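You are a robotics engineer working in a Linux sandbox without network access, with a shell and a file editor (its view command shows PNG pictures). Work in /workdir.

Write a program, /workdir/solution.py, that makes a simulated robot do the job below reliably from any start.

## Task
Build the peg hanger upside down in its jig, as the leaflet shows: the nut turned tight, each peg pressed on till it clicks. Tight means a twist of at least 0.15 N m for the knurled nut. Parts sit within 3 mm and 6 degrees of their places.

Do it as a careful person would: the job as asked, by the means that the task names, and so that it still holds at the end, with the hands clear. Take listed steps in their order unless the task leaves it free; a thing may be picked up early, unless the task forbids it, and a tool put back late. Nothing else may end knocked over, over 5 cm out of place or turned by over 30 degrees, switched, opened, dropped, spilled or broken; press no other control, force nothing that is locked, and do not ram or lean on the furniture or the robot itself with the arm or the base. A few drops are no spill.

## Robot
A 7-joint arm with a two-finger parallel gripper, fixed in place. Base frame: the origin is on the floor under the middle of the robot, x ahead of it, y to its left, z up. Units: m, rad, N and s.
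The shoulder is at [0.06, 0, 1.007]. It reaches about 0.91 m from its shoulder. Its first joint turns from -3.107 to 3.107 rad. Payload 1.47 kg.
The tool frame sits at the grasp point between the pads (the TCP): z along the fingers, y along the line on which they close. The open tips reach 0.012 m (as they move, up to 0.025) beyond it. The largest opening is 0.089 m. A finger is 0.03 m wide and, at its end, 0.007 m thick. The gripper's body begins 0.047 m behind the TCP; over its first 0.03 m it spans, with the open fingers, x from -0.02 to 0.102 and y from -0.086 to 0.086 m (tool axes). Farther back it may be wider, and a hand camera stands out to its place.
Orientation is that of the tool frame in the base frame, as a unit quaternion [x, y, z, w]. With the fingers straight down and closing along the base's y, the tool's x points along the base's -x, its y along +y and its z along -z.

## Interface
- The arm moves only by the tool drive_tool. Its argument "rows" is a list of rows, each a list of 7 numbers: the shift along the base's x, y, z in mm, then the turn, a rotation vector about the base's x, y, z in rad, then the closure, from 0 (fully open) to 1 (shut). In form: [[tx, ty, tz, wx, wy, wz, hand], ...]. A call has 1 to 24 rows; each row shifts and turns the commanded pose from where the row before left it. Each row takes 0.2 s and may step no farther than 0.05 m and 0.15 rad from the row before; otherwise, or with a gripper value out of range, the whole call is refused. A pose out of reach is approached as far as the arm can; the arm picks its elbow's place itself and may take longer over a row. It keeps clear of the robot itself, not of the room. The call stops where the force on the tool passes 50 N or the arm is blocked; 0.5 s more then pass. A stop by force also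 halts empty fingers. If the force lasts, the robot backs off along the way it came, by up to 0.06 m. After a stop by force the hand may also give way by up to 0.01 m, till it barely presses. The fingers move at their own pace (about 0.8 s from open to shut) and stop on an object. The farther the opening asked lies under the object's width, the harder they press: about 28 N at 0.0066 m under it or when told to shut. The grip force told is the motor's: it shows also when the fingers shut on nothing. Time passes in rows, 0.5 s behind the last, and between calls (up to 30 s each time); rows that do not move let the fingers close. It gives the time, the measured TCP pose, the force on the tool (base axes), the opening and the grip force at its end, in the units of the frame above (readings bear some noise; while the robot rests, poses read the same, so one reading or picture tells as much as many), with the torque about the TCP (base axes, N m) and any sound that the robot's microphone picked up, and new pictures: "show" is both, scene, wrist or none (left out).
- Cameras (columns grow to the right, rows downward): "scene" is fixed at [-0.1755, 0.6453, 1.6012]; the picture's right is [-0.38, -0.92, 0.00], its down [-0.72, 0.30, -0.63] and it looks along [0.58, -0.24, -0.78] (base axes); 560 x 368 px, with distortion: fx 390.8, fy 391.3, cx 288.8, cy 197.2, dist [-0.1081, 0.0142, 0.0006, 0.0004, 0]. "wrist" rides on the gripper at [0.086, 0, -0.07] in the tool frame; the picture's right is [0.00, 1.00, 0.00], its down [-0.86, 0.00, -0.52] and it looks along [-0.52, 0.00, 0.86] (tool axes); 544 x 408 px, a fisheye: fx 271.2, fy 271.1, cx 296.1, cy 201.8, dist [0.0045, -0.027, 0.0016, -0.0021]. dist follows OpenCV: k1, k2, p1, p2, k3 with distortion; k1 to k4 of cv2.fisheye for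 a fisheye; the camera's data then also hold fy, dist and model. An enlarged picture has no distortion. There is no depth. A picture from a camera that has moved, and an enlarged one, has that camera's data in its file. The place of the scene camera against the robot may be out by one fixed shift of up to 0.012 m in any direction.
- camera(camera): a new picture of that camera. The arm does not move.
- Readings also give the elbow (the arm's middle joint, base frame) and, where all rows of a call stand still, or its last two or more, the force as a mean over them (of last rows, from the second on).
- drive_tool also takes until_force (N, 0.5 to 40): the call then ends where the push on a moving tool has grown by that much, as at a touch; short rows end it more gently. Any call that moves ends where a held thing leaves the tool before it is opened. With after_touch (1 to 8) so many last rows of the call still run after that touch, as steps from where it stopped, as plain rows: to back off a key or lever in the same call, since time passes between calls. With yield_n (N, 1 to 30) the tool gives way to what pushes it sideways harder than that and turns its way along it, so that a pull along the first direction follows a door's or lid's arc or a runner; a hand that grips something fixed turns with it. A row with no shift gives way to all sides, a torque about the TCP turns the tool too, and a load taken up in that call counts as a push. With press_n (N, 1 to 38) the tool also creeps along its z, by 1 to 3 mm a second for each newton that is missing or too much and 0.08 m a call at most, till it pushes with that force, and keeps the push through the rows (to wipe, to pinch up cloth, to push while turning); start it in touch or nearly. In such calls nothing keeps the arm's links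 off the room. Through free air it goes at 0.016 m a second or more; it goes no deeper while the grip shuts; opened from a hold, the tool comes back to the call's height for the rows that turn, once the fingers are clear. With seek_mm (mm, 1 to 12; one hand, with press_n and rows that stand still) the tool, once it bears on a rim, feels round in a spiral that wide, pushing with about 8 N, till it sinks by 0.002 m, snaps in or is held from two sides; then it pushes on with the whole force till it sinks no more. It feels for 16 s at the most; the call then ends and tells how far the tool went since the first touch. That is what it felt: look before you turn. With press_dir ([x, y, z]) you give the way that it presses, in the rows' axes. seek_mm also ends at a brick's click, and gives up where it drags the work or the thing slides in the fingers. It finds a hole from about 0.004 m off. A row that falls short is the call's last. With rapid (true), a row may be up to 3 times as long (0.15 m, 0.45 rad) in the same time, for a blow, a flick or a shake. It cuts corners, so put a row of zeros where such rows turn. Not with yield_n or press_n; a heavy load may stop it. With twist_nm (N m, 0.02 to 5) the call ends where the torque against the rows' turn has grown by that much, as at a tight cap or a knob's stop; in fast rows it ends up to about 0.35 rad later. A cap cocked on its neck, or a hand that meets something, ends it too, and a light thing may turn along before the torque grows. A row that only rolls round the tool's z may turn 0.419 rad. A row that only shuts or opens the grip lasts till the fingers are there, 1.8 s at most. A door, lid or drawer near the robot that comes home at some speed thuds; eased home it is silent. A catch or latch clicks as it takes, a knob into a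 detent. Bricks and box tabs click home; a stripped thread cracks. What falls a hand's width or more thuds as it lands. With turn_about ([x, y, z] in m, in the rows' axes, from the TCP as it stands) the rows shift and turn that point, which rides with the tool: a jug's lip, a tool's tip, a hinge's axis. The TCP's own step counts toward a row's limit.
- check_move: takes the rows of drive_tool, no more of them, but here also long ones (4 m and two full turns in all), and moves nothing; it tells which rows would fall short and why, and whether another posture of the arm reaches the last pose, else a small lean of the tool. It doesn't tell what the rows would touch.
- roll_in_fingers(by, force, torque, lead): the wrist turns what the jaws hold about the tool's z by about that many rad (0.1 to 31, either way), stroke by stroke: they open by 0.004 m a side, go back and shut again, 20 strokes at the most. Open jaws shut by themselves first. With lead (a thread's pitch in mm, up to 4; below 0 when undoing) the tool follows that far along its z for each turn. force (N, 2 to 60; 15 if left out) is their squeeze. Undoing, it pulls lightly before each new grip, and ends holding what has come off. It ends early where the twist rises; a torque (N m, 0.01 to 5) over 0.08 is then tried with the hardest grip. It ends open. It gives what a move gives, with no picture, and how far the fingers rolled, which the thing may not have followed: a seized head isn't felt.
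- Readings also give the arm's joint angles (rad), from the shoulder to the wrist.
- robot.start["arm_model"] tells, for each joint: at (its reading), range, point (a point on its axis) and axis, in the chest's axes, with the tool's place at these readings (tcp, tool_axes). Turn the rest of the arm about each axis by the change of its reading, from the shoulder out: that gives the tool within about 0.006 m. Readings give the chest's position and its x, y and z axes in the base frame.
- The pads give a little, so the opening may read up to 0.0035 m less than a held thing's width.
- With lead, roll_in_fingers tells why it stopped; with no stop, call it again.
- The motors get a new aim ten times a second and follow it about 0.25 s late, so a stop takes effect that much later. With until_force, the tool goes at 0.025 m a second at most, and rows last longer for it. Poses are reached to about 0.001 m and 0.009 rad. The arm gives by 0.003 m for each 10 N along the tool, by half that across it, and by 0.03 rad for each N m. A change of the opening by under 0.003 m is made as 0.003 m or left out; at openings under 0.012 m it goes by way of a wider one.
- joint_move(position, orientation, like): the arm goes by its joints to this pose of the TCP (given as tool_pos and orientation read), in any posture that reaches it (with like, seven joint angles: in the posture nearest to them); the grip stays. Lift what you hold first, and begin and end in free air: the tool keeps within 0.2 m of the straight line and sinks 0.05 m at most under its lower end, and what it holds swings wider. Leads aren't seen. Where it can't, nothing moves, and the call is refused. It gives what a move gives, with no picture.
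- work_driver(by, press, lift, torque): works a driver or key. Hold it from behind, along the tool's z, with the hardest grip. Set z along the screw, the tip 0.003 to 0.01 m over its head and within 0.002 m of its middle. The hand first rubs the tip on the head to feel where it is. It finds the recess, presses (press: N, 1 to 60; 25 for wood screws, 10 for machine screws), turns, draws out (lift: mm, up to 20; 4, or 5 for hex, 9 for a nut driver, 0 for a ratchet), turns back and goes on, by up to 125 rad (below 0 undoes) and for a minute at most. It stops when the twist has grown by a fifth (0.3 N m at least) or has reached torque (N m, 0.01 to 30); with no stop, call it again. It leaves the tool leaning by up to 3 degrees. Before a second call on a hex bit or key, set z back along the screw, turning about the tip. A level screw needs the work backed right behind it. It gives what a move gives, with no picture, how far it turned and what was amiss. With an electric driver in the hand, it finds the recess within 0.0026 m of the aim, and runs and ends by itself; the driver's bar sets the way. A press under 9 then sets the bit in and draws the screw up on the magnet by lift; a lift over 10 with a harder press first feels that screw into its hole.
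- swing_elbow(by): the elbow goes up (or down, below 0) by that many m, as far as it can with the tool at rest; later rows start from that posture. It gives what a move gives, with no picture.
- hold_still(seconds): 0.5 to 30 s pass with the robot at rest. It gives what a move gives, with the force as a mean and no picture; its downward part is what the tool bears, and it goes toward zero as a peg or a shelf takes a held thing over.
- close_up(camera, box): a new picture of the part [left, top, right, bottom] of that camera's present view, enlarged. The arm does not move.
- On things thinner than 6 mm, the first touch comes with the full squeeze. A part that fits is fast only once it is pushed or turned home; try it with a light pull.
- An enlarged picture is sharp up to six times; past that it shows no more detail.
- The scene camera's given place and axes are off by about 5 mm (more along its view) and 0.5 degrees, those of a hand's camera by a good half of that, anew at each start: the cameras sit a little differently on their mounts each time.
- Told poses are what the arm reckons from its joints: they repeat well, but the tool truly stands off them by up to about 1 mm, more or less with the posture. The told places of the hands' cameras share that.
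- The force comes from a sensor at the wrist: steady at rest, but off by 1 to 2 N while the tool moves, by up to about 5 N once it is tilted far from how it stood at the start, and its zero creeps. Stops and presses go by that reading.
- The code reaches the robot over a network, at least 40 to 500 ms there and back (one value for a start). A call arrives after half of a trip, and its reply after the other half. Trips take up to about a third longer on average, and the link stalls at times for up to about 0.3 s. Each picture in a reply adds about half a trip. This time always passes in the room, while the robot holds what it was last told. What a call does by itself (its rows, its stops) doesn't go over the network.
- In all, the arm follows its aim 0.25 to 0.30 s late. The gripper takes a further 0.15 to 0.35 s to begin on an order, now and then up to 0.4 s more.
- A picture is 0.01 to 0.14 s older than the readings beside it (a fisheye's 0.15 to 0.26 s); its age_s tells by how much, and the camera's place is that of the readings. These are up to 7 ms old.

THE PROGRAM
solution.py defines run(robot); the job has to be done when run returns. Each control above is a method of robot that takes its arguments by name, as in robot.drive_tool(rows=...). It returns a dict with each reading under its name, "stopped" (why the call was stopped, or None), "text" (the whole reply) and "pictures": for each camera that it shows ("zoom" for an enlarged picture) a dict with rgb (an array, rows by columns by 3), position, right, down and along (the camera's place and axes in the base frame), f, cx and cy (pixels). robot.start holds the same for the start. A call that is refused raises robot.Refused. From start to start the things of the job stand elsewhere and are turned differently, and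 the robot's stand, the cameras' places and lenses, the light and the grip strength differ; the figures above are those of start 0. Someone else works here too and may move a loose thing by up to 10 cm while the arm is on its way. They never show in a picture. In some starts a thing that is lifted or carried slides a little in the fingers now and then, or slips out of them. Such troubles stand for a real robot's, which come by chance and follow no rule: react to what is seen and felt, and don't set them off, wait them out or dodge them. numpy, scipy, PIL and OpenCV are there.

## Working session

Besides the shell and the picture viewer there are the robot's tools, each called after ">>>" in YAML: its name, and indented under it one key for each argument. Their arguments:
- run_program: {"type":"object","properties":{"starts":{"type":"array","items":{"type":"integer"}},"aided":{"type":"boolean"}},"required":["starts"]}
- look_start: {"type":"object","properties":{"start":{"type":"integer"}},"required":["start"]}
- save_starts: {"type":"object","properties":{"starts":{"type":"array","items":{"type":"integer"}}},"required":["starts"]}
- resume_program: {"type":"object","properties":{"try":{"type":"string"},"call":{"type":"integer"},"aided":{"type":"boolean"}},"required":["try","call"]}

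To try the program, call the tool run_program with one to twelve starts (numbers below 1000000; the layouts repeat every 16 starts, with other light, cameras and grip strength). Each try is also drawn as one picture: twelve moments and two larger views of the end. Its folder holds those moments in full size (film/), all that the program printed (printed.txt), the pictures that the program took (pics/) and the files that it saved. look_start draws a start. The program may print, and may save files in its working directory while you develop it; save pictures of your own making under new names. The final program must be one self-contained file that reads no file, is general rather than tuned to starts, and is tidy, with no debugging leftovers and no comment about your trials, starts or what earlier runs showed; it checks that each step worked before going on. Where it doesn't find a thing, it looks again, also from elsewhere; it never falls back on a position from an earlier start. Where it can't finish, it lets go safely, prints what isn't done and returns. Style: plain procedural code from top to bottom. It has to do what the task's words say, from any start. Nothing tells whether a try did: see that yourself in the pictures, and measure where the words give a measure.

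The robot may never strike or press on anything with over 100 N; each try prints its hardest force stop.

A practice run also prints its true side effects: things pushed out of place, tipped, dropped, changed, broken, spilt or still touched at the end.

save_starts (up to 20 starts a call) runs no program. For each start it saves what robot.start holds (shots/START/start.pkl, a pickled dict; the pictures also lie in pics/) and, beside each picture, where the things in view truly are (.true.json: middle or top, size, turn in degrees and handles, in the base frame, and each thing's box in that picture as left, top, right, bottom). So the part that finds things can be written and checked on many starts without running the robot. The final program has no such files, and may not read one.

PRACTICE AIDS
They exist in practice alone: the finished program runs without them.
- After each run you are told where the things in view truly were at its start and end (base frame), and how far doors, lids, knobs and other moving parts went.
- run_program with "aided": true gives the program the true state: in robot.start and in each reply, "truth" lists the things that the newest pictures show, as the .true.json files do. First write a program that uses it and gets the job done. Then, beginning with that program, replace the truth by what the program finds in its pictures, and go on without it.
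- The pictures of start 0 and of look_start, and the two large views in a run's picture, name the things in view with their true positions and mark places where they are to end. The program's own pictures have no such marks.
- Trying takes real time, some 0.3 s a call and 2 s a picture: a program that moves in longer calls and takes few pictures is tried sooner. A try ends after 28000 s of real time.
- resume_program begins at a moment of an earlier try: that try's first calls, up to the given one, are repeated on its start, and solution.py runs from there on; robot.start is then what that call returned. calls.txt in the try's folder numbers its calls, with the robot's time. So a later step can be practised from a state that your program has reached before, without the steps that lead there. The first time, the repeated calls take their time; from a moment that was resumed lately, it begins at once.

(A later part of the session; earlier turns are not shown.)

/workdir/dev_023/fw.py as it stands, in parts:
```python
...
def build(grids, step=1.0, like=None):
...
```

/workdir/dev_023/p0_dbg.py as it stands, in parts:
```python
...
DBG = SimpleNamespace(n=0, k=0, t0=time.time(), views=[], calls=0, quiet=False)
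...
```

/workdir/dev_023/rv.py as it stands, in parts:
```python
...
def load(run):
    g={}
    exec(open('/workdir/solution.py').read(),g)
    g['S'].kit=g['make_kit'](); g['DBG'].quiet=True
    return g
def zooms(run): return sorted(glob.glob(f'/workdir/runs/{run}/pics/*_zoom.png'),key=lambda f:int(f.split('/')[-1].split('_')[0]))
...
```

```bash
cd /workdir; sed -n 1,330p dev/p4_job.py
```

```text
# ---------------------------------------------------------------- finding the jig and the parts

def flange_in(view, guess):
    """Where the hook's flange lies, by the place and size of its white spot."""
    mask = (colour_mask(view, 'grey') > 0.5).astype(np.uint8)
    _, labels, stats, centres = cv2.connectedComponentsWithStats(mask)
    for T in sorted(candidates(view, 'hook', patch(guess[:3, 3], 130)), key=lambda T: norm((T - guess)[:3, 3])):
        u, v = pixels(view, T[:3, 3]).astype(int)
        spot = labels[np.clip(v, 0, len(labels) - 1), np.clip(u, 0, len(labels[0]) - 1)]
        ray = np.r_[(centres[spot] - view.centre) / view.f, 1]
        depth = 20.5 * view.f * np.sqrt(np.pi * abs(view.camera[2, :3] @ ray) / stats[spot, cv2.CC_STAT_AREA])
        place = apply(view.camera, depth * ray)
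        if spot and abs(place[2] - guess[2, 3]) < 90:
            return level(place, yaw_of(guess))
    raise Setback('the hook is not to be seen')


def solve_mount(sightings):
    """The hook's pose and the wrist camera's true seat that best explain all sightings of the hook."""
    def unpack(x):
        return S.hook @ level(x[:3], x[3] / 100), pose(LENS + x[4:7], x[7:] / 100) @ pose(-LENS)

    def misfit(x):
        hook, mount = unpack(x)
        parts = [w * (apply(inv(view.tool @ mount @ view.told) @ hook, points) * planes).sum(1)
                 for view, points, planes, w in sightings]
        return np.concatenate(parts + [x[4:7] / 30, x[7:] / 5])

    S.hook, S.mount = unpack(least_squares(misfit, np.zeros(10), loss='soft_l1', f_scale=0.3).x)


def find_jig():
    """Find the hook in its jig, and calibrate the wrist camera on it from several sides."""
    S.mount = np.eye(4)
    start = S.robot.camera(camera='scene') if S.tries else S.robot.start
    guess = raised(board_in_scene(start['pictures']['scene']), FLANGE_HEIGHT)
    out = bearing(guess[:3, 3])
    S.skyline = guess[2, 3] + 120
    travel(hand_pose(guess[:3, 3] + (0, 0, 230) - 50 * along(out), out + wrap(0.8 * S.tries, 3)), FULL_OPENING)
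    S.hook = flange_in(photograph(guess[:3, 3], 150), guess)
    dbg('first hook', S.hook[:3, 3])  #DBG
    note(S.robot.swing_elbow(by=0.3))
    model, sightings = S.kit['hook'], []
    for twist, pitch, back, height in ((-0.6, 0, 60, 130), (-2.2, 0, 0, 100), (-0.8, 0.35, 0, 95),
                                       (0.6, -0.35, 30, 100), (2.0, 0, 40, 95)):
        heading = out + twist
        place = S.hook[:3, 3] + (0, 0, height) - back * along(heading)
        move(hand_pose(place, heading, pitch * along(heading + np.pi / 2)))
        view = photograph(apply(S.hook, (0, 0, 15)), 48)
        T = S.hook
        if not sightings:
            spots = candidates(view, 'hook', patch(T[:3, 3], 30))
            T = level(spots[0][:3, 3], yaw_of(T)) if spots else T
        T, _ = snap(view, model, T, (), (8, 8, 0 if sightings else 8, 0, 0, 0), T)
        T, share = fit(view, 'hook', T, (5, 5, 10, 0.01, 0.01, 0.05), search=(2, 2, 3, 0, 0, 0))
        if share > 0.5:
            points, way = outline(view, model, T, ())
            planes, _, clear = match_edges(view, T, points, way, 0.6)
            sightings.append((view, points, planes, np.sqrt(clear * 30 / len(points))))
            solve_mount(sightings)
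        elif not sightings:
            break
        dbg('hook', share, S.hook[:3, 3], np.degrees(yaw_of(S.hook)), 'mount', apply(S.mount, LENS) - LENS, Rotation.from_matrix(S.mount[:3, :3]).as_rotvec() * 100)  #DBG
    if len(sightings) < 4:
        raise Setback('the hook could not be measured')
    S.built = [('hook', S.hook), ('ring', S.hook)]
    S.skyline = S.hook[2, 3] + STEM_TOP + 8
    S.board = raised(S.hook, -FLANGE_HEIGHT)
    if S.board[:3, 1] @ along(out) < 0:
        S.board = S.board @ level((0, 0, 0), np.pi)         # y points to the leaflet


def survey(place, twist=0.0, wanted=None):
    """Look down on the board round a place and bring the list of loose parts there up to date."""
    centre = np.r_[place[:2], S.board[2, 3]]
    out = bearing(centre)
    heading = out + wrap(yaw_of(S.board) + twist - out, np.pi)
    move(overhead(S.aim))
    travel(pulled_in(hand_pose(centre + (0, 0, 240) - 25 * along(heading), heading)), FULL_OPENING)
    if abs(S.swivel) > 0.6:
        note(S.robot.swing_elbow(by=0.3))
    view = photograph(centre, 185)
    found = [(kind, T) for kind in PARTS for T in detect(view, kind, centre, 170)]
    seen = [middle_of(*part) for part in found]
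    S.loose = found + [part for part in S.loose
                       if not is_near(middle_of(*part), [centre], 130) and not is_near(middle_of(*part), seen, 15)]
    dbg('survey', [(f, *np.round(middle_of(f, T)[:2]).tolist(), round(np.degrees(yaw_of(T)))) for f, T in found])  #DBG
    S.doubt = None
    sure = [kind for kind, T in S.built + S.loose if not is_near(middle_of(kind, T), S.misses, 15)]
    if wanted and sure.count(wanted) < PARTS[wanted]:
        find_stray(view, wanted, centre)


def find_stray(view, kind, centre):
    """Look from three sides at what may be a fallen part in a picture, and list the part if it is one."""
    for spot in sorted(stray_spots(view, kind), key=lambda spot: norm(spot - centre)):
        tries, views = is_near(spot, S.misses, 25), []
        if tries > 2:
            continue
        for heading in bearing(spot) + 0.4 * tries + np.array([-2.1, -0.2, 1.7]) * (-1 if S.roll > 0 else 1):
            travel(overhead(hand_pose(spot + (0, 0, 110) + 15 * along(heading), heading)))
            views.append(photograph(spot, 100 if kind == 'arm' else 70))
        T, share = stray_pose(views, kind, spot)
        dbg('   STRAY', kind, spot.round().tolist(), share, None if T is None else (apply(inv(S.board), middle_of(kind, T)), T[2, :3]))  #DBG
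        if share > 0.6:
            S.loose.append((kind, T))
            return
        S.misses.append(spot)


def survey_board():
    for end in sorted(apply(S.board, [(-260, 0, 0), (260, 0, 0)]), key=lambda end: norm(end - S.tool[:3, 3])):
        survey(end)
    S.dowels = [T[:3, 3] for kind, T in S.loose if kind == 'peg']


def find_loose(kind):
    """The pose of the loose part of a kind that is best taken next. Search if none is known."""
    def known():
        return [T for other, T in S.loose if other == kind]

    def misses(T):
        return is_near(middle_of(kind, T), S.misses, 15)

    def effort(T):
        chosen, _, room = plan_grip(kind, T)
        body = apply(inv(S.hook) @ T, S.kit[kind].on)
        on_jig = ((norm(body[:, :2], axis=1) < RING_RADII[1]) & (body[:, 2] > 0)).any()
        if SHORT and tilt_of(T) > 0.1 and room > -8: on_jig = True  #DBG
        return (1000 * misses(T) + 1500 * (not chosen.usual) - 3000 * on_jig + 100 * max(0, 2 - room)
                + norm(middle_of(kind, T) - SHOULDER))

    if S.doubt is not None:
        survey(S.doubt, wanted=kind)
    spots = [(260, 0), (-260, 0), (0, 0), (-420, -40), (-330, 150), (330, 150), (420, -40)]
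    for twist, patience in ((0.0, 2), (1.2, 4)):
        for u, v in spots:
            if not any(misses(T) < patience for T in known()):
                survey(apply(S.board, (u, v, 0)), twist, kind)
    if not known():
        raise GiveUp(f'no loose {kind} is to be found')
    return min(known(), key=effort)


# ---------------------------------------------------------------- picking up and putting down

def obstacles(but=None):
    """Points on the things that the hand must keep off."""
    leaflet = [(u, LEAFLET_FOOT + 0.5 * z, z)
               for u in np.linspace(-0.5, 0.5, 24) * LEAFLET_WIDTH for z in range(0, 240, 20)]
    things = S.built + [(kind, T) for kind, T in S.loose if T is not but]
    return np.vstack([apply(S.board, leaflet)] + [circle(2.5, 8, 6) + at for at in S.dowels]
                     + [apply(T, S.kit[kind].points[::12]) for kind, T in things])


def clearance(hand, opening, points):
    """How near the hand comes to any of the points on its way down to a pose."""
    x, y, z = apply(inv(hand), points).T
    y, edge = np.abs(y), opening / 2
    boxes = ((-15, 15, edge - 8, edge + 7, TIP), (-15, 15, 0, edge + 14, TIP - 11), (-20, 20, 0, edge + 28, TIP - 34),
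             (-20, 20, 0, edge + 42, -40), (-20, 102, 0, 54, -47), (-52, 102, 0, 60, -75))
    return np.min([np.maximum.reduce([x0 - x, x - x1, y0 - y, y - y1, z - z1]) for x0, x1, y0, y1, z1 in boxes])


def ground_gap(hand, *spans):
    """How high over the ground the lowest corner of a box in the tool's frame lies."""
    corners = apply(hand, list(product(*spans)))
    return (corners[:, 2] - ground(corners)).min()


def roll_for(hand):
    return wrap(hand_angles(hand)[0] - bearing(hand[:3, 3]))


def twist_cost(hand):
    """How far the last joint has to turn for a hand pose, and how near its ends that takes it."""
    return abs(roll_for(hand) - S.roll) + 0.7 * abs(roll_for(hand))


def strain(hand):
    """How hard a hand pose is on the arm: its wrist turned far or nearly straight, or stretched out."""
    x, y, z = (along(bearing(apply(hand, (0, 0, -WRIST)))) - (0, 0, 1)) @ hand[:3, :3] / np.sqrt(2)    # the forearm
    roll = roll_for(hand) + wrap(np.arctan2(y, x) - roll_for(hand))
    far = stretch(hand @ pose((0, 0, -60)))
    return (2 * twist_cost(hand) + (20 + 200 * slant_of(hand)) * max(0, abs(roll) - 2.2)
            + 900 * max(0, z - 0.72) + 0.3 * max(0, far - 550) + 20 * slant_of(hand) * max(0, far - 625))


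def plan_grip(kind, T, grips=None):
    """The grip to take a part with, the hand's pose and its room: clear of the neighbours, in reach, upright."""
    points, lowest = obstacles(T), apply(T, S.kit[kind].points)[:, 2].min()
    options = [(np.inf, S.kit[kind].grips[0], T, -np.inf)]
    for order, option in enumerate(grips or S.kit[kind].grips):
        tips = T @ option.tips
        if slant_of(tips) > STEEPEST:
            continue
        place, axis = tips[:3, 3], along(bearing(tips[:3, 3]) - np.pi / 2)
        if kind != 'arm':
            axis = tips[:3, 1] * np.sign(axis @ tips[:3, 1])
        for lean in np.arange(0, 0.75, 0.03):
            hand = pose(place + (0, 0, 15 * np.sin(lean)), lean * axis) @ pose(-place) @ tips @ pose((0, 0, -TIP))
            if within_reach(hand):
                break
        edge, slant = option.opening / 2 + 7, slant_of(hand)
        sunk = max(0, 1 - ground_gap(hand, (-15, 15), (-edge, edge), [TIP]))
        hand = raised(hand, sunk)
        room = min(clearance(hand, option.opening, points), ground_gap(hand, (-20, 102), (-54, 54), [-47]))
        cost = twist_cost(hand) + 20 * slant + max(0, 8 - room) + 12 * max(0, -room) + 2 * sunk
        cost += 50 * is_near(apply(hand, LENS), S.bad_grips, 20) + 200 * (not within_reach(hand))
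        if not option.usual:                                # held high, it touches down before the fingers do
            cost += 40 + 0.02 * order + strain(hand) / 2 - 2 * min(tips[2, 3] - lowest, 10)
        if slant < STEEPEST:
            options.append((cost, option, hand, room))
    return min(options, key=lambda option: option[0])[1:]


def grasp(kind, T, grips=None):
    """Come down on a part from just above it and close the fingers on it."""
    chosen, hand, room = plan_grip(kind, T, grips)
    dbg('   grip', kind, 'room', room, 'lean', norm(hand_angles(hand)[1]), chosen.usual, chosen.width, chosen.tips[:3, 3])  #DBG
    if room < -10:
        raise Setback(f'there is no room to grip the {kind}')
    depth = TIP + 6 - apply(inv(hand) @ T, S.kit[kind].points)[:, 2].min()
    while depth < 100 and clearance(hand @ pose((0, 0, -depth)), chosen.opening, obstacles(T)) < 1:
        depth += 10
    above = max(depth + 12, 0.8 * (S.aim - hand)[2, 3])
    S.bad_grips.append(apply(hand, LENS))
    S.closure = 1 - chosen.opening / FULL_OPENING
    move(hand @ pose((0, 0, -above)), hand @ pose((0, 0, -depth)))
    if feel((hand - S.aim)[:3, 3], 5, 4.5):
        short = norm((S.tool - hand)[:3, 3])
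        move(raised(S.aim, 1.5))
        if short > 7:
            raise Setback(f'the fingers met something on the way to the {kind}')
    set_opening(0)
    dbg('   gripped', S.opening, S.reply['grasp_force'], S.force)  #DBG
    if SHORT and not chosen.usual: dbg_trouble()  #DBG
    if not chosen.width - 5 < S.opening < chosen.width + 3:
        set_opening(chosen.opening)
        raise Setback(f'the fingers did not close on the {kind}')
    S.bad_grips.pop()
    held = inv(S.tool) @ T
    pinch = held @ chosen.tips
    squared = pose(pinch[:3, 3] * (1, 0, 1), (np.arctan2(pinch[1, 2], pinch[2, 2]), 0, 0))      # by the pads
    S.kind, S.grip, S.held = kind, chosen, squared @ pose(-pinch[:3, 3]) @ held


def take(kind, old):
    """Look at a loose part from close by, and take it."""
    middle, (chosen, hand, room) = middle_of(kind, old), plan_grip(kind, old)
    S.loose = [part for part in S.loose if part[1] is not old]
    S.misses.append(middle)
    S.doubt = middle
    if room < -10:
        raise Setback(f'the {kind} lies so that it cannot be gripped')
    look = pulled_in(hand @ pose((-35, 0, -48)))
    while clearance(look, chosen.opening, obstacles()) < 5 and look[2, 3] < overhead(look)[2, 3]:
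        look = raised(look, 20)
    travel(look, chosen.opening)
    view = photograph(middle, {'nut': 32, 'peg': 40, 'arm': 62}.get(kind, 54))
    near = things_near(middle, 75)
    if tilt_of(old) < 0.04:
        T, share = standing_fit(view, kind, old, near)
        share *= shows_colour(view, kind, T) > 0.4
    else:
        T, share = fit(view, kind, old, (2, 2, 0.5, 0.02, 0.02, 0.05), near, (3, 3, 0, 0, 0, 0.08), level(middle))
    dbg('   close look', kind, share, shows_colour(view, kind, T), change(old, T))  #DBG
    if share < 0.62:
        raise Setback(f'the {kind} is not where it was')
    grasp(kind, T)
    S.misses.pop()
    S.doubt = None
    if not S.grip.usual:
        move(S.aim @ pose((0, 0, -40)), step=10)


def resting_pose(lean=0.9):
    """How to let go of the held part on level ground: as near to upright as the hand may lean."""
    rest = min(rests_of(S.kind), key=lambda rest: max(slant_of(rest @ inv(S.held)), lean))
    return raised(rest, -apply(rest, S.kit[S.kind].points)[:, 2].min())


def free_place(rest, next_tips):
    """The pose on the board that best suits the held part, the hand, and the hand that takes the part again.
    Gives its merit too."""
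    frame = [(u, v) for u in np.linspace(-1, 1, 40) for v in (-1, 1)]
    frame = np.vstack([frame, np.fliplr(frame)]) * (np.array(BOARD_SIZE[:2]) / 2 + 40)
    beyond = [apply(S.board, np.c_[frame, np.full(len(frame), z)]) for z in (0, 40, 80)]    # things may stand there
    points = np.vstack([obstacles(), *beyond, *S.misses])
    rim = apply(rest, S.kit[S.kind].points[::len(S.kit[S.kind].points) // 24])
    centred, options = pose(-middle_of(S.kind, rest) * (1, 1, 0)), []
    for u, v, yaw in product(np.outer((-1, 1), (210, 240, 270, 300)).flat, range(-100, 101, 25), range(24)):
        spot = S.board @ level((u, v, 0), yaw * np.pi / 12) @ centred
        hands = spot @ rest @ inv(S.held), spot @ next_tips @ pose((0, 0, -TIP))
        room = min(norm(apply(spot, rim)[:, None, :2] - points[:, :2], axis=2).min() - 10,
                   *(clearance(hand, S.grip.opening, points) for hand in hands), 30)
        options.append((spot @ rest, room - 12 * max(0, 10 - room) - sum(map(strain, hands))))
    return surest(options)


def put_aside(next_tips=None):
    """Set the held part down on a free spot of the board, and give its pose there. A long part is set upright
    if there is room to lean the hand for that. A flat one tips upright by itself."""
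    next_tips = S.kit[S.kind].grips[0].tips if next_tips is None else next_tips
    (T, merit), (level_T, level_merit) = (free_place(resting_pose(lean), next_tips) for lean in (0.9, 0.1))
    dbg('   places', merit, level_merit)  #DBG
    if level_merit > merit + 110 or S.kind not in ('arm', 'peg'):
        T = level_T
    S.misses.append(middle_of(S.kind, T))
    travel(raised(T @ inv(S.held), 30))
    feel((0, 0, -45), 3, 2)
    dbg('   put aside', S.kind, apply(inv(S.board), middle_of(S.kind, T)), change(T, S.tool @ S.held), 'tilt', tilt_of(T), 'roll', roll_for(S.tool), S.reply['joint angles'], S.force)  #DBG
    if SHORT: dbg_trouble()  #DBG
    S.doubt = S.misses.pop()
    let_go(48, 6, 4)
    if SHORT: dbg_trouble()  #DBG
    return T


def retake_aslant():
    """Lay the held peg flat and take it again aslant, so that leaning the other way will stand it up."""
    tips = hand_pose((44, 0, 2.3), np.pi, (0, 0.96, 0)) @ pose((15, 0, 0))
    aslant = grip(inv(resting_pose()) @ tips, S.grip.width)
    T = put_aside(tips)
    S.misses.append(middle_of('peg', T))
    travel(T @ aslant.tips @ pose((0, 0, -TIP - 60)), aslant.opening)
    dbg('   slant', S.reply['joint angles'])  #DBG
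    grasp('peg', T, [aslant])
    S.misses.pop()
```

```bash
cd /workdir; sed -n 330,640p dev/p4_job.py
```

```text
def pick(kind):
    """Have a part of a kind in the fingers, upright and by its usual grip."""
    for _ in range(5):
        if S.held is None:
            take(kind, find_loose(kind))
        if S.grip.usual and (kind != 'peg' or S.held[2, 2] < -0.92):
            return
        if kind == 'peg' and tilt_of(resting_pose()) > 1 and S.held[2, 2] < 0.15:       # not leaning to its foot
            retake_aslant()
        put_aside()
    raise Setback(f'the {kind} does not stay upright')


def measure_hold(view):
    """Measure how the part lies in the fingers: it may have sagged, swung, or slid in some other way."""
    def slid(sag, swing):
        start = pads @ pose(turn=(0, swing, 0)) @ pose((0, 0, sag)) @ inv(pads) @ guess
        return fit(view, S.kind, start, (5, 0.5, 5, 0.01, 0.1, 0.05), (), (8, 0, 10, 0, 0.2, 0), pads)

    guess, pads = view.tool @ S.held, view.tool @ pose((0, 0, TIP - 8))
    T, share = surest(fit(view, S.kind, guess, (0.5, 0.5, 3, 0.01, 0.03, 0.02), (), search, pads)
                      for search in (None, (0, 0, 10, 0, 0, 0)))
    starts = product((0, 14, 28), (0, -0.35, 0.35)) if share < 0.72 else [(0, 0)]
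    slid_T, slid_share = surest(slid(*start) for start in starts)
    dbg('   hold', share, change(pads, T @ inv(guess) @ pads), 'slid', slid_share, change(pads, slid_T @ inv(guess) @ pads), 'opening', S.opening)  #DBG
    if slid_share > share + 0.05:
        T, share = slid_T, slid_share
    if share < 0.66:
        raise Setback(f'the {S.kind} cannot be made out in the fingers')
    slip = offset(inv(pads) @ T @ inv(guess) @ pads)
    S.held = inv(view.tool) @ squared_up(view, S.kind, T)
    if norm(slip[:3]) > 12 or norm(slip[3:]) > 0.25:
        S.grip = grip(S.grip.tips, S.grip.width)
        raise Setback(f'the {S.kind} has slid too far in the fingers')


def change(a, b):  #DBG
    return offset(inv(a) @ b) * (1, 1, 1, 57.3, 57.3, 57.3)  #DBG


def hand_for(seat):
    """The hand pose that puts the held part at a seat, or at one that is alike and suits the arm better."""
    hands = [seat @ level((0, 0, 0), yaw) @ inv(S.held) for yaw in np.arange(0, 6.2, S.kit[S.kind].period)]
    return min(hands, key=lambda hand: twist_cost(hand) - 10 * within_reach(hand @ pose((-35, 0, -25))))


def gap_to(seat):
    return (S.tool @ S.held - seat)[2, 3]


def built(*kinds):
    return [(S.kit[kind], T) for kind, T in S.built if kind in kinds]


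def in_hand():
    return [(S.kit[S.kind], S.tool @ S.held)]


def set_down(seat, lead_in, force):
    """Lower the held part onto its seat, which it begins to meet `lead_in` mm above."""
    line_up(raised(hand_for(seat), lead_in + 2.5))
    feel((0, 0, -gap_to(seat) - 4), force, 1.5)
    dbg('   set_down gap', gap_to(seat), 'lateral', (S.tool @ S.held - seat)[:2, 3], 'force', S.force, S.reply['stopped'])  #DBG
    if gap_to(seat) > 4:
        seek(8)
        feel((0, 0, -max(gap_to(seat), 0) - 4), force, 1.5)
        dbg('   after seek gap', gap_to(seat), 'lateral', (S.tool @ S.held - seat)[:2, 3], 'force', S.force, S.reply['stopped'])  #DBG
    if gap_to(seat) > 4:
        move(raised(S.aim, lead_in + 8 - gap_to(seat)), step=5)
        raise Setback(f'the {S.kind} did not go down')


def look_at(kind, seat):
    """Where a part that was just let go lies, at or near its seat."""
    searches = (None, (3, 3, 0, 0, 0, 0.14), (2, 2, 10, 0, 0.12, 0), (1, 1, 10, 0, 0, 0.2))
    for _ in range(3):
        view = photograph(apply(seat, S.kit[kind].middle * (0.7, 1, 1)), 55)
        T, share = surest(fit(view, kind, seat, (2, 2, 4, 0.05, 0.08, 0.1), built('hub', 'arm'), search, seat)
                          for search in searches)
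        dbg('   placed', kind, share, change(seat, T))  #DBG
        if share > 0.6:
            return T
        move(pulled_in(raised(S.aim @ pose((-25, 0, 0)), 20)))
    S.doubt = seat[:3, 3]
    raise Setback(f'the {kind} is not to be seen at its place')


def leave(seat, lead_in):
    """Let go of the part and see that it sits at its seat. If it does not, take it up again."""
    kind = S.kind
    let_go(32)
    T = look_at(kind, seat)
    ends = apply(T, S.kit[kind].on) - apply(seat, S.kit[kind].on)
    if np.abs(ends[:, 2]).max() > 3.5 or norm((T - seat)[:2, 3]) > 3.5:
        grasp(kind, T)
        move(raised(S.aim, lead_in + 8), step=5)
        raise Setback(f'the {kind} did not sit right')
    S.built.append((kind, T))
    return T


# ---------------------------------------------------------------- the steps of the leaflet

def fit_hub():
    pick('hub')
    travel(raised(hand_for(S.hook), STEM_TOP + 14))
    measure_hold(photograph(apply(S.tool @ S.held, (0, 0, 10)), 50))
    set_down(S.hook, STEM_TOP, 7)
    T = leave(S.hook, STEM_TOP)
    S.hub = level((*T[:2, 3], S.hook[2, 3]), yaw_of(T))


def arm_seat(slot):
    """Slots are counted round the hub from the one that points most nearly at the robot."""
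    first = round(wrap(bearing(S.hook[:3, 3]) + np.pi - yaw_of(S.hook)) / (np.pi / 4))
    return S.hub @ level((0, 0, HUB_FLOOR), (first + slot) * np.pi / 4) @ level((PIN_RADIUS, 0, 0), ARM_SWEEP)


def fit_arm(slot):
    pick('arm')
    travel(raised(hand_for(arm_seat(slot)), 25 + 3 * S.tries))
    view = photograph(apply(arm_seat(slot), (-10, 0, 15)), 50)
    measure_hold(view)
    hub, share = fit(view, 'hub', S.hub, (1, 1, 0.5, 0.002, 0.002, 0.05), built('arm') + in_hand(),
                     (2 + S.tries, 2 + S.tries, 0, 0, 0, 0.12))
    dbg('   hub', share, change(S.hub, hub))  #DBG
    if share < 0.6:
        raise Setback('the slot cannot be made out')
    S.hub = level((*hub[:2, 3], S.hook[2, 3]), yaw_of(hub))
    set_down(arm_seat(slot), 12, 5)
    T = leave(arm_seat(slot), 12)
    S.arms[slot] = level((*T[:2, 3], S.hook[2, 3] + HUB_FLOOR), yaw_of(T))


def fit_disc():
    pick('disc')
    seat = raised(S.hub, HUB_FLOOR + ARM_HEIGHT)
    travel(raised(hand_for(seat), 42))
    measure_hold(photograph(apply(S.tool @ S.held, (0, 0, 5)), 50))
    set_down(seat, 17, 7)
    S.disc = leave(seat, 17)


def start_nut():
    """Set the nut on the stem's tip. Gives the seat that it is to be turned down to."""
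    pick('nut')
    travel(raised(hand_for(S.hub), STEM_TOP + 14 + 3 * S.tries))
    view = photograph(apply(S.hub, (0, 0, STEM_TOP - 5)), 50)
    measure_hold(view)
    disc, share = fit(view, 'disc', S.disc, (1, 1, 0.3, 0.002, 0.002, 0.001), in_hand(), (2, 2, 0, 0, 0, 0))
    dbg('   disc', share, change(S.disc, disc), change(S.hook, disc))  #DBG
    tip = level((*(disc if share > 0.6 else S.hook)[:2, 3], S.hook[2, 3] + STEM_TOP))
    line_up(raised(hand_for(tip), 2.5))
    touched = feel((0, 0, -10), 5, 1)
    dbg('   nut touch', change(tip, S.tool @ S.held), S.force, touched)  #DBG
    if not touched:
        raise Setback('the nut did not meet the stem')
    return raised(tip, NUT_SEAT - STEM_TOP)


def turn_nut(way):
    """Turn the nut on (1) or off (-1) until the turning stops. Gives the reason."""
    for _ in range(4):
        stopped = note(S.robot.roll_in_fingers(by=31 * way, force=20, torque=NUT_TORQUE if way > 0 else 0.5,
                                               lead=THREAD_PITCH * way))
        S.aim, S.closure = S.tool, 1 - S.grip.opening / FULL_OPENING
        dbg('   rolled', S.reply['text'].split('chest axes')[1][50:], S.tool[:3, 3], S.roll)  #DBG
        if stopped:
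            break
    return str(stopped)


def fit_nut():
    seat = start_nut()
    for _ in range(3):
        S.held = None
        tight = 'torque asked' in turn_nut(1)
        move(raised(S.aim, 35), step=15)
        T = look_at('nut', seat)
        if tight and (T - seat)[2, 3] < 4:
            S.built.append(('nut', T))
            return
        grasp('nut', T)
        if tight:                                           # it binds before it is down
            held, S.held = S.held, None
            turn_nut(-1)
            S.held, S.closure = held, 1.0
            feel((0, 0, 18), 10, 2)
            raise Setback('the nut went on askew')
    S.held = None
    set_opening(S.grip.opening)
    raise GiveUp('the nut does not get tight')


def peg_seat(slot):
    return level(apply(S.arms[slot], (ARM_LENGTH, 0, ARM_HEIGHT)), yaw_of(S.arms[slot]) - ARM_SWEEP)


def press_on(seat, limit):
    """Press the held peg onto its stud step by step, giving way to side forces. Gives whether it is fast."""
    S.clicked, unloaded = False, S.force
    down = -2.5 * (BEND * along(bearing(seat[:3, 3])) + (0, 0, 1))
    feel((0, 0, -gap_to(seat) + 3), 3, 1.2)
    for _ in range(22):
        push = S.force - unloaded
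        dbg('   press', change(seat, S.tool @ S.held)[:3], push, (S.aim - S.tool)[:3, 3], S.clicked, S.reply['torque'])  #DBG
        if push[2] > (6 if S.clicked else limit) or gap_to(seat) < -4:
            break
        nudge(down + 0.35 * push * (1, 1, 0))
    nudge((S.tool - S.aim)[:3, 3])
    dbg('   unloaded', change(seat, S.tool @ S.held)[:3], S.force - unloaded, (S.aim - S.tool)[:3, 3], S.clicked)  #DBG
    return S.clicked or (gap_to(seat) < 2.5 and feel((0, 0, 5), 4, 0.5))


def fit_peg(slot):
    pick('peg')
    travel(raised(hand_for(peg_seat(slot)), 30) @ pose((-24 - 5 * S.tries, 0, 0)))
    view = photograph(apply(S.tool @ S.held, (0, 0, 18)), 55)
    measure_hold(view)
    arm, share = fit(view, 'arm', S.arms[slot], (1, 1, 0.7, 0.002, 0.002, 0.05), built('peg', 'disc') + in_hand(),
                     (3 + 2 * S.tries, 3 + 2 * S.tries, 0, 0, 0, 0.14), S.hub)
    dbg('   stud', share, change(S.arms[slot] @ pose((ARM_LENGTH, 0, 0)), arm @ pose((ARM_LENGTH, 0, 0))))  #DBG
    if share < 0.7:
        raise Setback('the stud cannot be made out')
    S.arms[slot] = level(arm[:3, 3], yaw_of(arm))
    seat = peg_seat(slot)
    line_up(raised(hand_for(seat), 12))
    if not press_on(seat, 40 if S.tries else 34):
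        move(raised(S.aim, 16), step=4)
        raise Setback('the peg did not click')
    S.built.append(('peg', seat))
    S.skyline = seat[2, 3] + 72
    let_go(48)
    T, share = fit(photograph(apply(seat, (0, 0, 30)), 45), 'peg', seat, (1, 1, 3, 0.03, 0.03, 0.1), search=(2, 2, 6, 0, 0, 0))  #DBG
    dbg('   peg', share, change(seat, T))  #DBG


def attempt(name, step, *args):
    """Do a step. After a setback try again, now and then with a fresh grip."""
    count = len(S.built)
    for tries in range(9):
        S.tries = tries
        dbg('==', name, S.tries)  #DBG
        try:
            if S.stuck > 1:
                untangle()
            if tries in (3, 6) and S.held is not None:
                put_aside()
            step(*args)
            S.stuck = 0
            return
        except (Setback, S.robot.Refused) as setback:
            print(f'{name}: {setback}')
            dbg('!!', name, setback)  #DBG
            dbg_trouble()  #DBG
        if len(S.built) > count:                            # the part was in place by then
            return
    raise GiveUp(f'{name} went wrong again and again')


def stand_clear():
    """Put down what is still held and lift the hand off the work."""
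    for _ in range(3):
        try:
            if S.held is not None:
                put_aside()
            move(pulled_in(raised(S.aim, 60)))
            return
        except (Setback, S.robot.Refused) as setback:
            print(f'standing clear: {setback}')


def run(robot):
    S.robot, S.kit = robot, make_kit()
    S.loose, S.built = [], []                               # each part as its kind and its pose
    S.misses = []                                           # places where taking a part went wrong
    S.bad_grips = []                                        # where the wrist camera was in grips that failed
    S.dowels, S.arms = [], {}
    S.held = None                                           # the held part's pose in the tool's frame
    S.doubt = None                                          # a place where things may not be as listed
    S.stuck = 0                                             # moves that fell short in this step
    S.closure, S.clicked = 0.0, False
    if RESUME: robot.start['pictures'] = robot.camera(camera='wrist')['pictures']  #DBG
    note(robot.start)
    S.aim = S.tool
    S.lens = inv(S.tool) @ camera_pose(robot.start['pictures']['wrist'])
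    steps = [('finding the jig', find_jig), ('finding the parts', survey_board), ('hub', fit_hub)]
    steps += [(f'arm {slot + 1}', fit_arm, slot) for slot in range(8)]
    steps += [('clamp disc', fit_disc), ('nut', fit_nut)]
    steps += [(f'peg {slot + 1}', fit_peg, slot) for slot in (4, 3, 5, 2, 6, 1, 7, 0)]        # the farthest first
    if SHORT: steps = dbg_steps(steps)  #DBG
    if RESUME: steps = dbg_resume(steps)  #DBG
    try:
        while steps:
            attempt(*steps[0])
            del steps[0]
        print('The hanger is built.')
    except GiveUp as reason:
        print(f'Stopped, as {reason}. Not done: {", ".join(step[0] for step in steps)}.')
    stand_clear()
```

```bash
cd /workdir; cat dev/rv.py; python3 - <<'E'
import cv2, numpy as np
ims=[]
for s in (226,246,256,294,212,281,261,205,79):
    im=cv2.imread(f'shots/{s}/pics/000_scene.png')
    cv2.putText(im,str(s),(5,20),0,0.7,(0,255,255),2)
    ims.append(im)
cv2.imwrite('/tmp/bad.png',np.vstack([np.hstack(ims[i:i+3]) for i in (0,3,6)]))
E
```

```text
"""helpers to reload a run's views offline"""
import sys,glob,pickle,json,time
import numpy as np, cv2
from PIL import Image
def load(run):
    g={}
    exec(open('/workdir/solution.py').read(),g)
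    g['S'].kit=g['make_kit'](); g['DBG'].quiet=True
    return g
def zooms(run): return sorted(glob.glob(f'/workdir/runs/{run}/pics/*_zoom.png'),key=lambda f:int(f.split('/')[-1].split('_')[0]))
def fits(run):
    out=[]
    try:
        with open(f'/workdir/runs/{run}/dbg/fits.pkl','rb') as f:
            while True: out.append(pickle.load(f))
    except (EOFError,FileNotFoundError): pass
    return out
def get_view(g,run,n,state=True):
    m=pickle.load(open(f'/workdir/runs/{run}/dbg/v{n:03d}.pkl','rb'))
    rgb=np.array(Image.open(zooms(run)[n-1]).convert('RGB'))
    C=m['camera']
    v=g['view_of'](dict(rgb=rgb,f=m['f'],cx=m['centre'][0],cy=m['centre'][1],right=C[:3,0],down=C[:3,1],along=C[:3,2],position=C[:3,3]/1000))
    v.tool,v.told=m['tool'],m['told']; v.raw=rgb
    v.fingers=(g['shape'](g['finger_solids'](m['opening']),50),v.tool)
    if state:
        vars(g['S']).update(m['state'])
    return v
def draw(rgb,items,scale=1):
    im=cv2.resize(rgb,None,fx=scale,fy=scale,interpolation=cv2.INTER_CUBIC)
    for uv,ok in items:
        for (u,v),o in zip(uv,ok):
            x,y=int(round((u+.5)*scale-.5)),int(round((v+.5)*scale-.5))
            if 0<=x<im.shape[1] and 0<=y<im.shape[0]: im[y:y+1+(scale>1),x:x+1+(scale>1)]=(0,255,0) if o else (255,0,0)
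    return im
def sheet(ims,cols,out,size=None):
    h=max(i.shape[0] for i in ims); w=max(i.shape[1] for i in ims)
    W=np.zeros((h*((len(ims)+cols-1)//cols),w*cols,3),np.uint8)
    for k,i in enumerate(ims): W[k//cols*h:k//cols*h+i.shape[0],k%cols*w:k%cols*w+i.shape[1]]=i
    if size: W=cv2.resize(W,None,fx=size/w,fy=size/w,interpolation=cv2.INTER_AREA)
    Image.fromarray(W).save(out)
if __name__=='__main__':
    # rv.py run cols mode n1 n2 ...   (mode: f = with fits, p = plain; cN = call number)
    run,cols,mode=sys.argv[1],int(sys.argv[2]),sys.argv[3]
    F=fits(run); Z=zooms(run); ims=[]
    for a in sys.argv[4:]:
        n=int(a) if int(a)>0 else len(Z)+1+int(a)
        rgb=np.array(Image.open(Z[n-1]).convert('RGB'))
        im=draw(rgb,[(f['uv'],f['ok']) for f in F if f['n']==n] if mode[0]=='f' else [],2 if '2' in mode else 1)
        im=np.ascontiguousarray(im)
        cv2.putText(im,f"{n} {Z[n-1].split('/')[-1]} "+' '.join(f"{f['kind']}{f['share']:.2f}" for f in F if f['n']==n)[:60],(3,12),0,.42,(255,255,0))
        ims.append(im)
    sheet(ims,cols,'/workdir/pics/a.png',400 if 's' in mode else None)
```

View /tmp/bad.png

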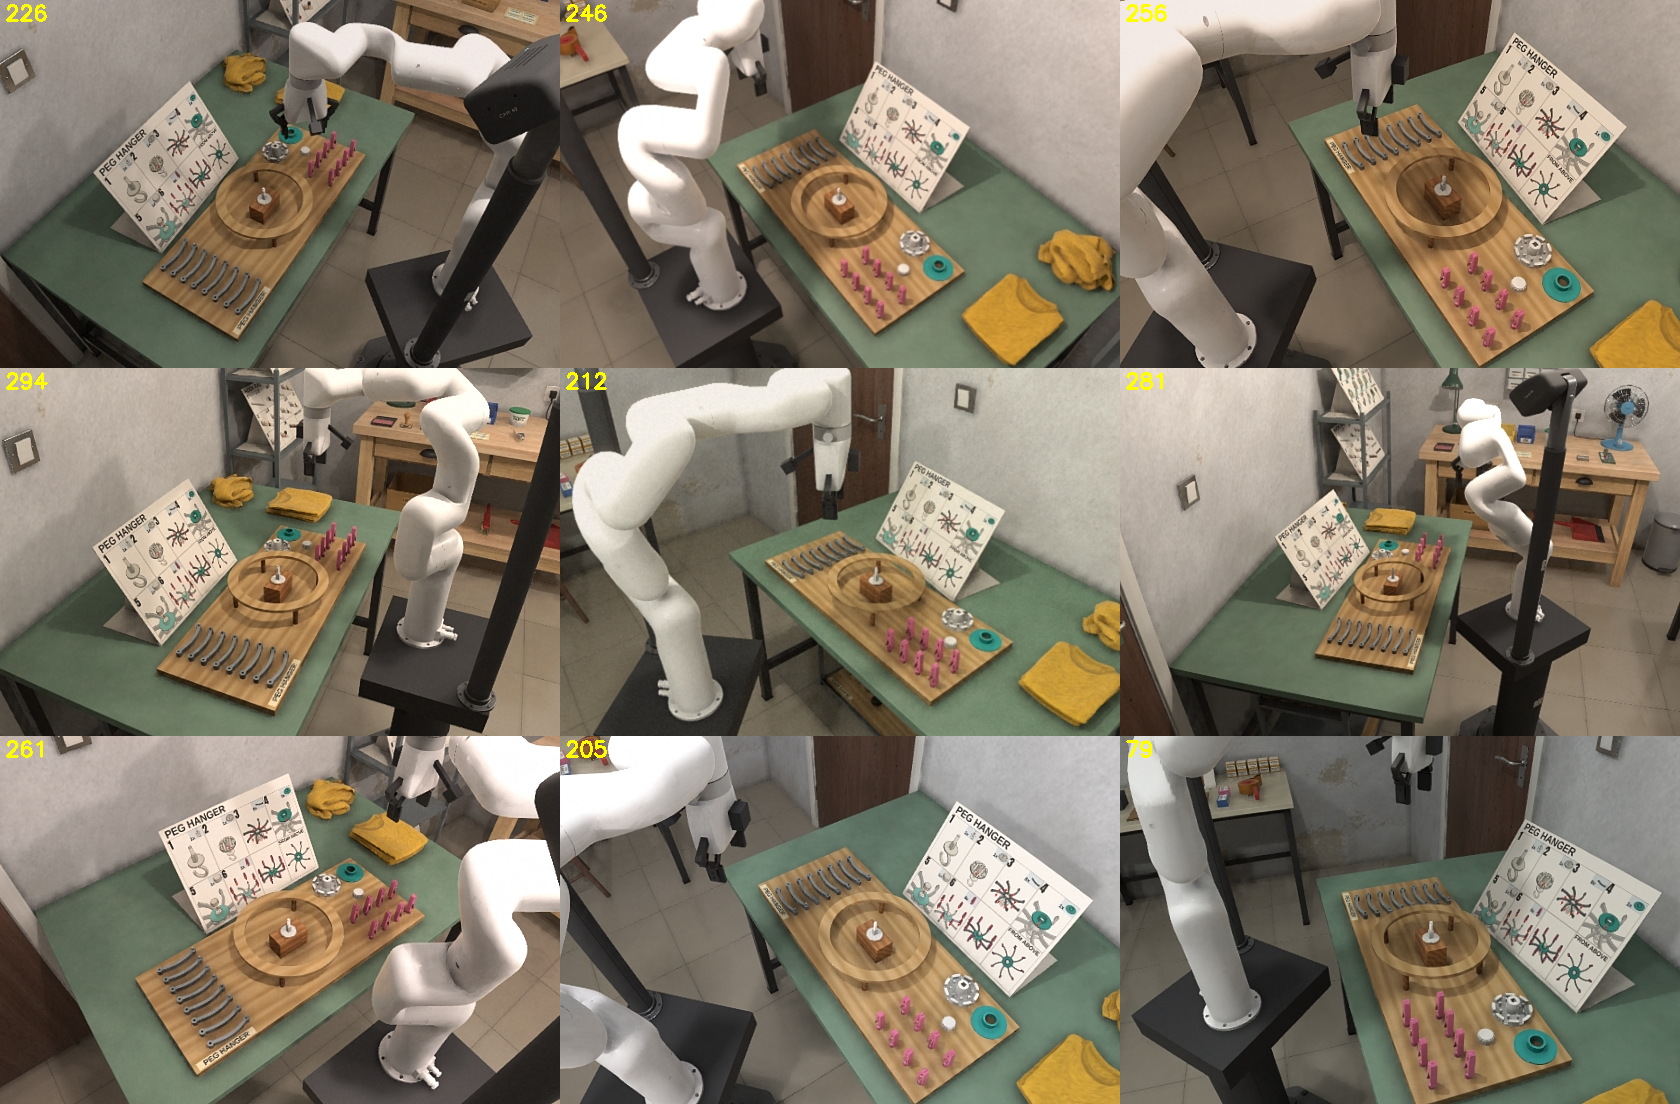

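```bash
cd /workdir; cp solution.py dev/devbuild.py; cp good_023.py solution.py; sed -i "s#/workdir/solution.py#/workdir/dev/devbuild.py#" dev/rv.py
cat > dev/build.sh <<'E'
#!/bin/bash
# build.sh [final|dev|off]   (off: only the offline copy)
cd /workdir
cat dev/p1_geom.py dev/p0_dbg.py dev/p2_see.py dev/p3_move.py dev/p4_job.py > dev/devbuild.py
python3 -m py_compile dev/devbuild.py
if [ "$1" = final ]; then cat dev/p1_geom.py dev/p2_see.py dev/p3_move.py dev/p4_job.py | grep -v '#DBG' > solution.py
elif [ "$1" = dev ]; then cp dev/devbuild.py solution.py; fi
python3 -m py_compile solution.py && wc -l solution.py
E
ls runs | tail -15; ls runs/023_start79 runs/023_start79/pics | head -30; ls runs/023_start79/pics | wc -l; cat runs/023_start79/pics/$(ls runs/023_start79/pics | grep zoom.json | head -1); df -h /workdir | tail -1
```

```text
020_start65
021_start65
022_start70
023_start76
023_start77
023_start78
023_start79
023_start80
023_start81
023_start82
023_start83
023_start84
023_start85
023_start86
023_start87
runs/023_start79:
calls.txt
film
film.png
pics
printed.txt
solution.py

runs/023_start79/pics:
000_scene.json
000_scene.png
000_wrist.json
000_wrist.png
003_zoom.json
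003_zoom.png
006_zoom.json
006_zoom.png
009_zoom.json
009_zoom.png
011_zoom.json
011_zoom.png
014_zoom.json
014_zoom.png
016_zoom.json
016_zoom.png
021_zoom.json
021_zoom.png
026_zoom.json
026_zoom.png
030_zoom.json
222
{"position": [0.4259, 0.3456, 1.1385], "right": [0.6842, -0.7293, 0.0017], "down": [-0.6262, -0.5862, 0.5142], "along": [-0.374, -0.3529, -0.8577], "f": 418.8, "cx": 270.7, "cy": 481.4, "age_s": 0.216}/dev/vda        252G  2.4G   79G   3% /
```

```bash
cd /workdir; cat > dev/t_wood.py <<'E'
import sys; sys.path.insert(0,'/workdir/dev')
from rv import *
g=load(0); OPP=g['OPPONENTS']
def img(f):
    rgb=np.array(Image.open(f).convert('RGB'))
    rgb=cv2.GaussianBlur(rgb.astype(np.float32),(0,0),0.9)+12
    return cv2.GaussianBlur(np.log(rgb)@OPP,(0,0),1)
def old(im):
    _,red,pink=im.transpose(2,0,1)
    w=(red>0.22)&(red<1.0)&(np.abs(pink+0.15)<0.2)
    return np.median(red[w]) if w.mean()>0.03 else 0.55
def new(im):
    _,red,pink=im.transpose(2,0,1)
    w=(red>0.22)&(red<1.0)&(np.abs(pink+0.15)<0.25)
    top=np.percentile(red*w,97)
    k=w&(red>top-0.2)
    return (np.median(red[k]),np.median(pink[k]),k.mean()) if k.any() else (0,0,0)
if __name__=='__main__':
  for s in range(76,88):
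    Z=zooms(f'023_start{s}'); ims=[img(f) for f in Z]
    o=np.array([old(i) for i in ims]); n=np.array([new(i) for i in ims])
    print(s,len(Z),'old first',o[0].round(2),'pct',np.percentile(o,[0,10,50,90,100]).round(2),'new first',n[0].round(2),'pct',np.percentile(n[:,0],[0,10,50,90,100]).round(2),'start wrist',np.round(new(img(f'runs/023_start{s}/pics/000_wrist.png')),2))
E
python3 dev/t_wood.py
```

```text
76 57 old first 0.58 pct [0.52 0.53 0.58 0.6  0.62] new first [ 0.58 -0.16  0.7 ] pct [0.52 0.54 0.58 0.6  0.64] start wrist [ 0.57 -0.17  0.25]
77 153 old first 0.45 pct [0.38 0.41 0.45 0.48 0.55] new first [ 0.45 -0.14  0.78] pct [0.   0.41 0.45 0.49 0.75] start wrist [ 0.42 -0.13  0.13]
78 57 old first 0.54 pct [0.49 0.51 0.54 0.56 0.59] new first [ 0.55 -0.15  0.73] pct [0.5  0.51 0.54 0.56 0.6 ] start wrist [ 0.54 -0.15  0.25]
79 109 old first 0.8 pct [0.24 0.26 0.75 0.81 0.85] new first [ 0.82 -0.06  0.77] pct [0.74 0.78 0.81 0.83 0.86] start wrist [ 0.8  -0.06  0.24]
80 57 old first 0.58 pct [0.51 0.53 0.57 0.6  0.62] new first [ 0.58 -0.18  0.76] pct [0.52 0.54 0.58 0.6  0.71] start wrist [ 0.56 -0.18  0.24]
81 57 old first 0.5 pct [0.45 0.47 0.5  0.52 0.55] new first [ 0.5  -0.12  0.75] pct [0.45 0.47 0.5  0.52 0.58] start wrist [ 0.48 -0.12  0.23]
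82 57 old first 0.53 pct [0.47 0.49 0.52 0.55 0.57] new first [ 0.53 -0.12  0.81] pct [0.47 0.49 0.52 0.55 0.65] start wrist [ 0.51 -0.12  0.16]
83 58 old first 0.52 pct [0.47 0.49 0.52 0.55 0.57] new first [ 0.52 -0.1   0.74] pct [0.48 0.49 0.53 0.56 0.59] start wrist [ 0.5  -0.09  0.18]
84 59 old first 0.43 pct [0.38 0.39 0.43 0.45 0.48] new first [ 0.43 -0.2   0.76] pct [0.38 0.4  0.43 0.45 0.54] start wrist [ 0.41 -0.19  0.18]
85 57 old first 0.5 pct [0.44 0.46 0.5  0.52 0.54] new first [ 0.5  -0.15  0.77] pct [0.44 0.46 0.5  0.53 0.61] start wrist [ 0.5  -0.15  0.24]
86 57 old first 0.57 pct [0.52 0.53 0.57 0.6  0.62] new first [ 0.57 -0.14  0.82] pct [0.52 0.54 0.57 0.6  0.67] start wrist [ 0.56 -0.14  0.25]
87 59 old first 0.58 pct [0.52 0.54 0.58 0.61 0.62] new first [ 0.59 -0.19  0.77] pct [0.53 0.55 0.58 0.61 0.7 ] start wrist [ 0.58 -0.19  0.21]
```

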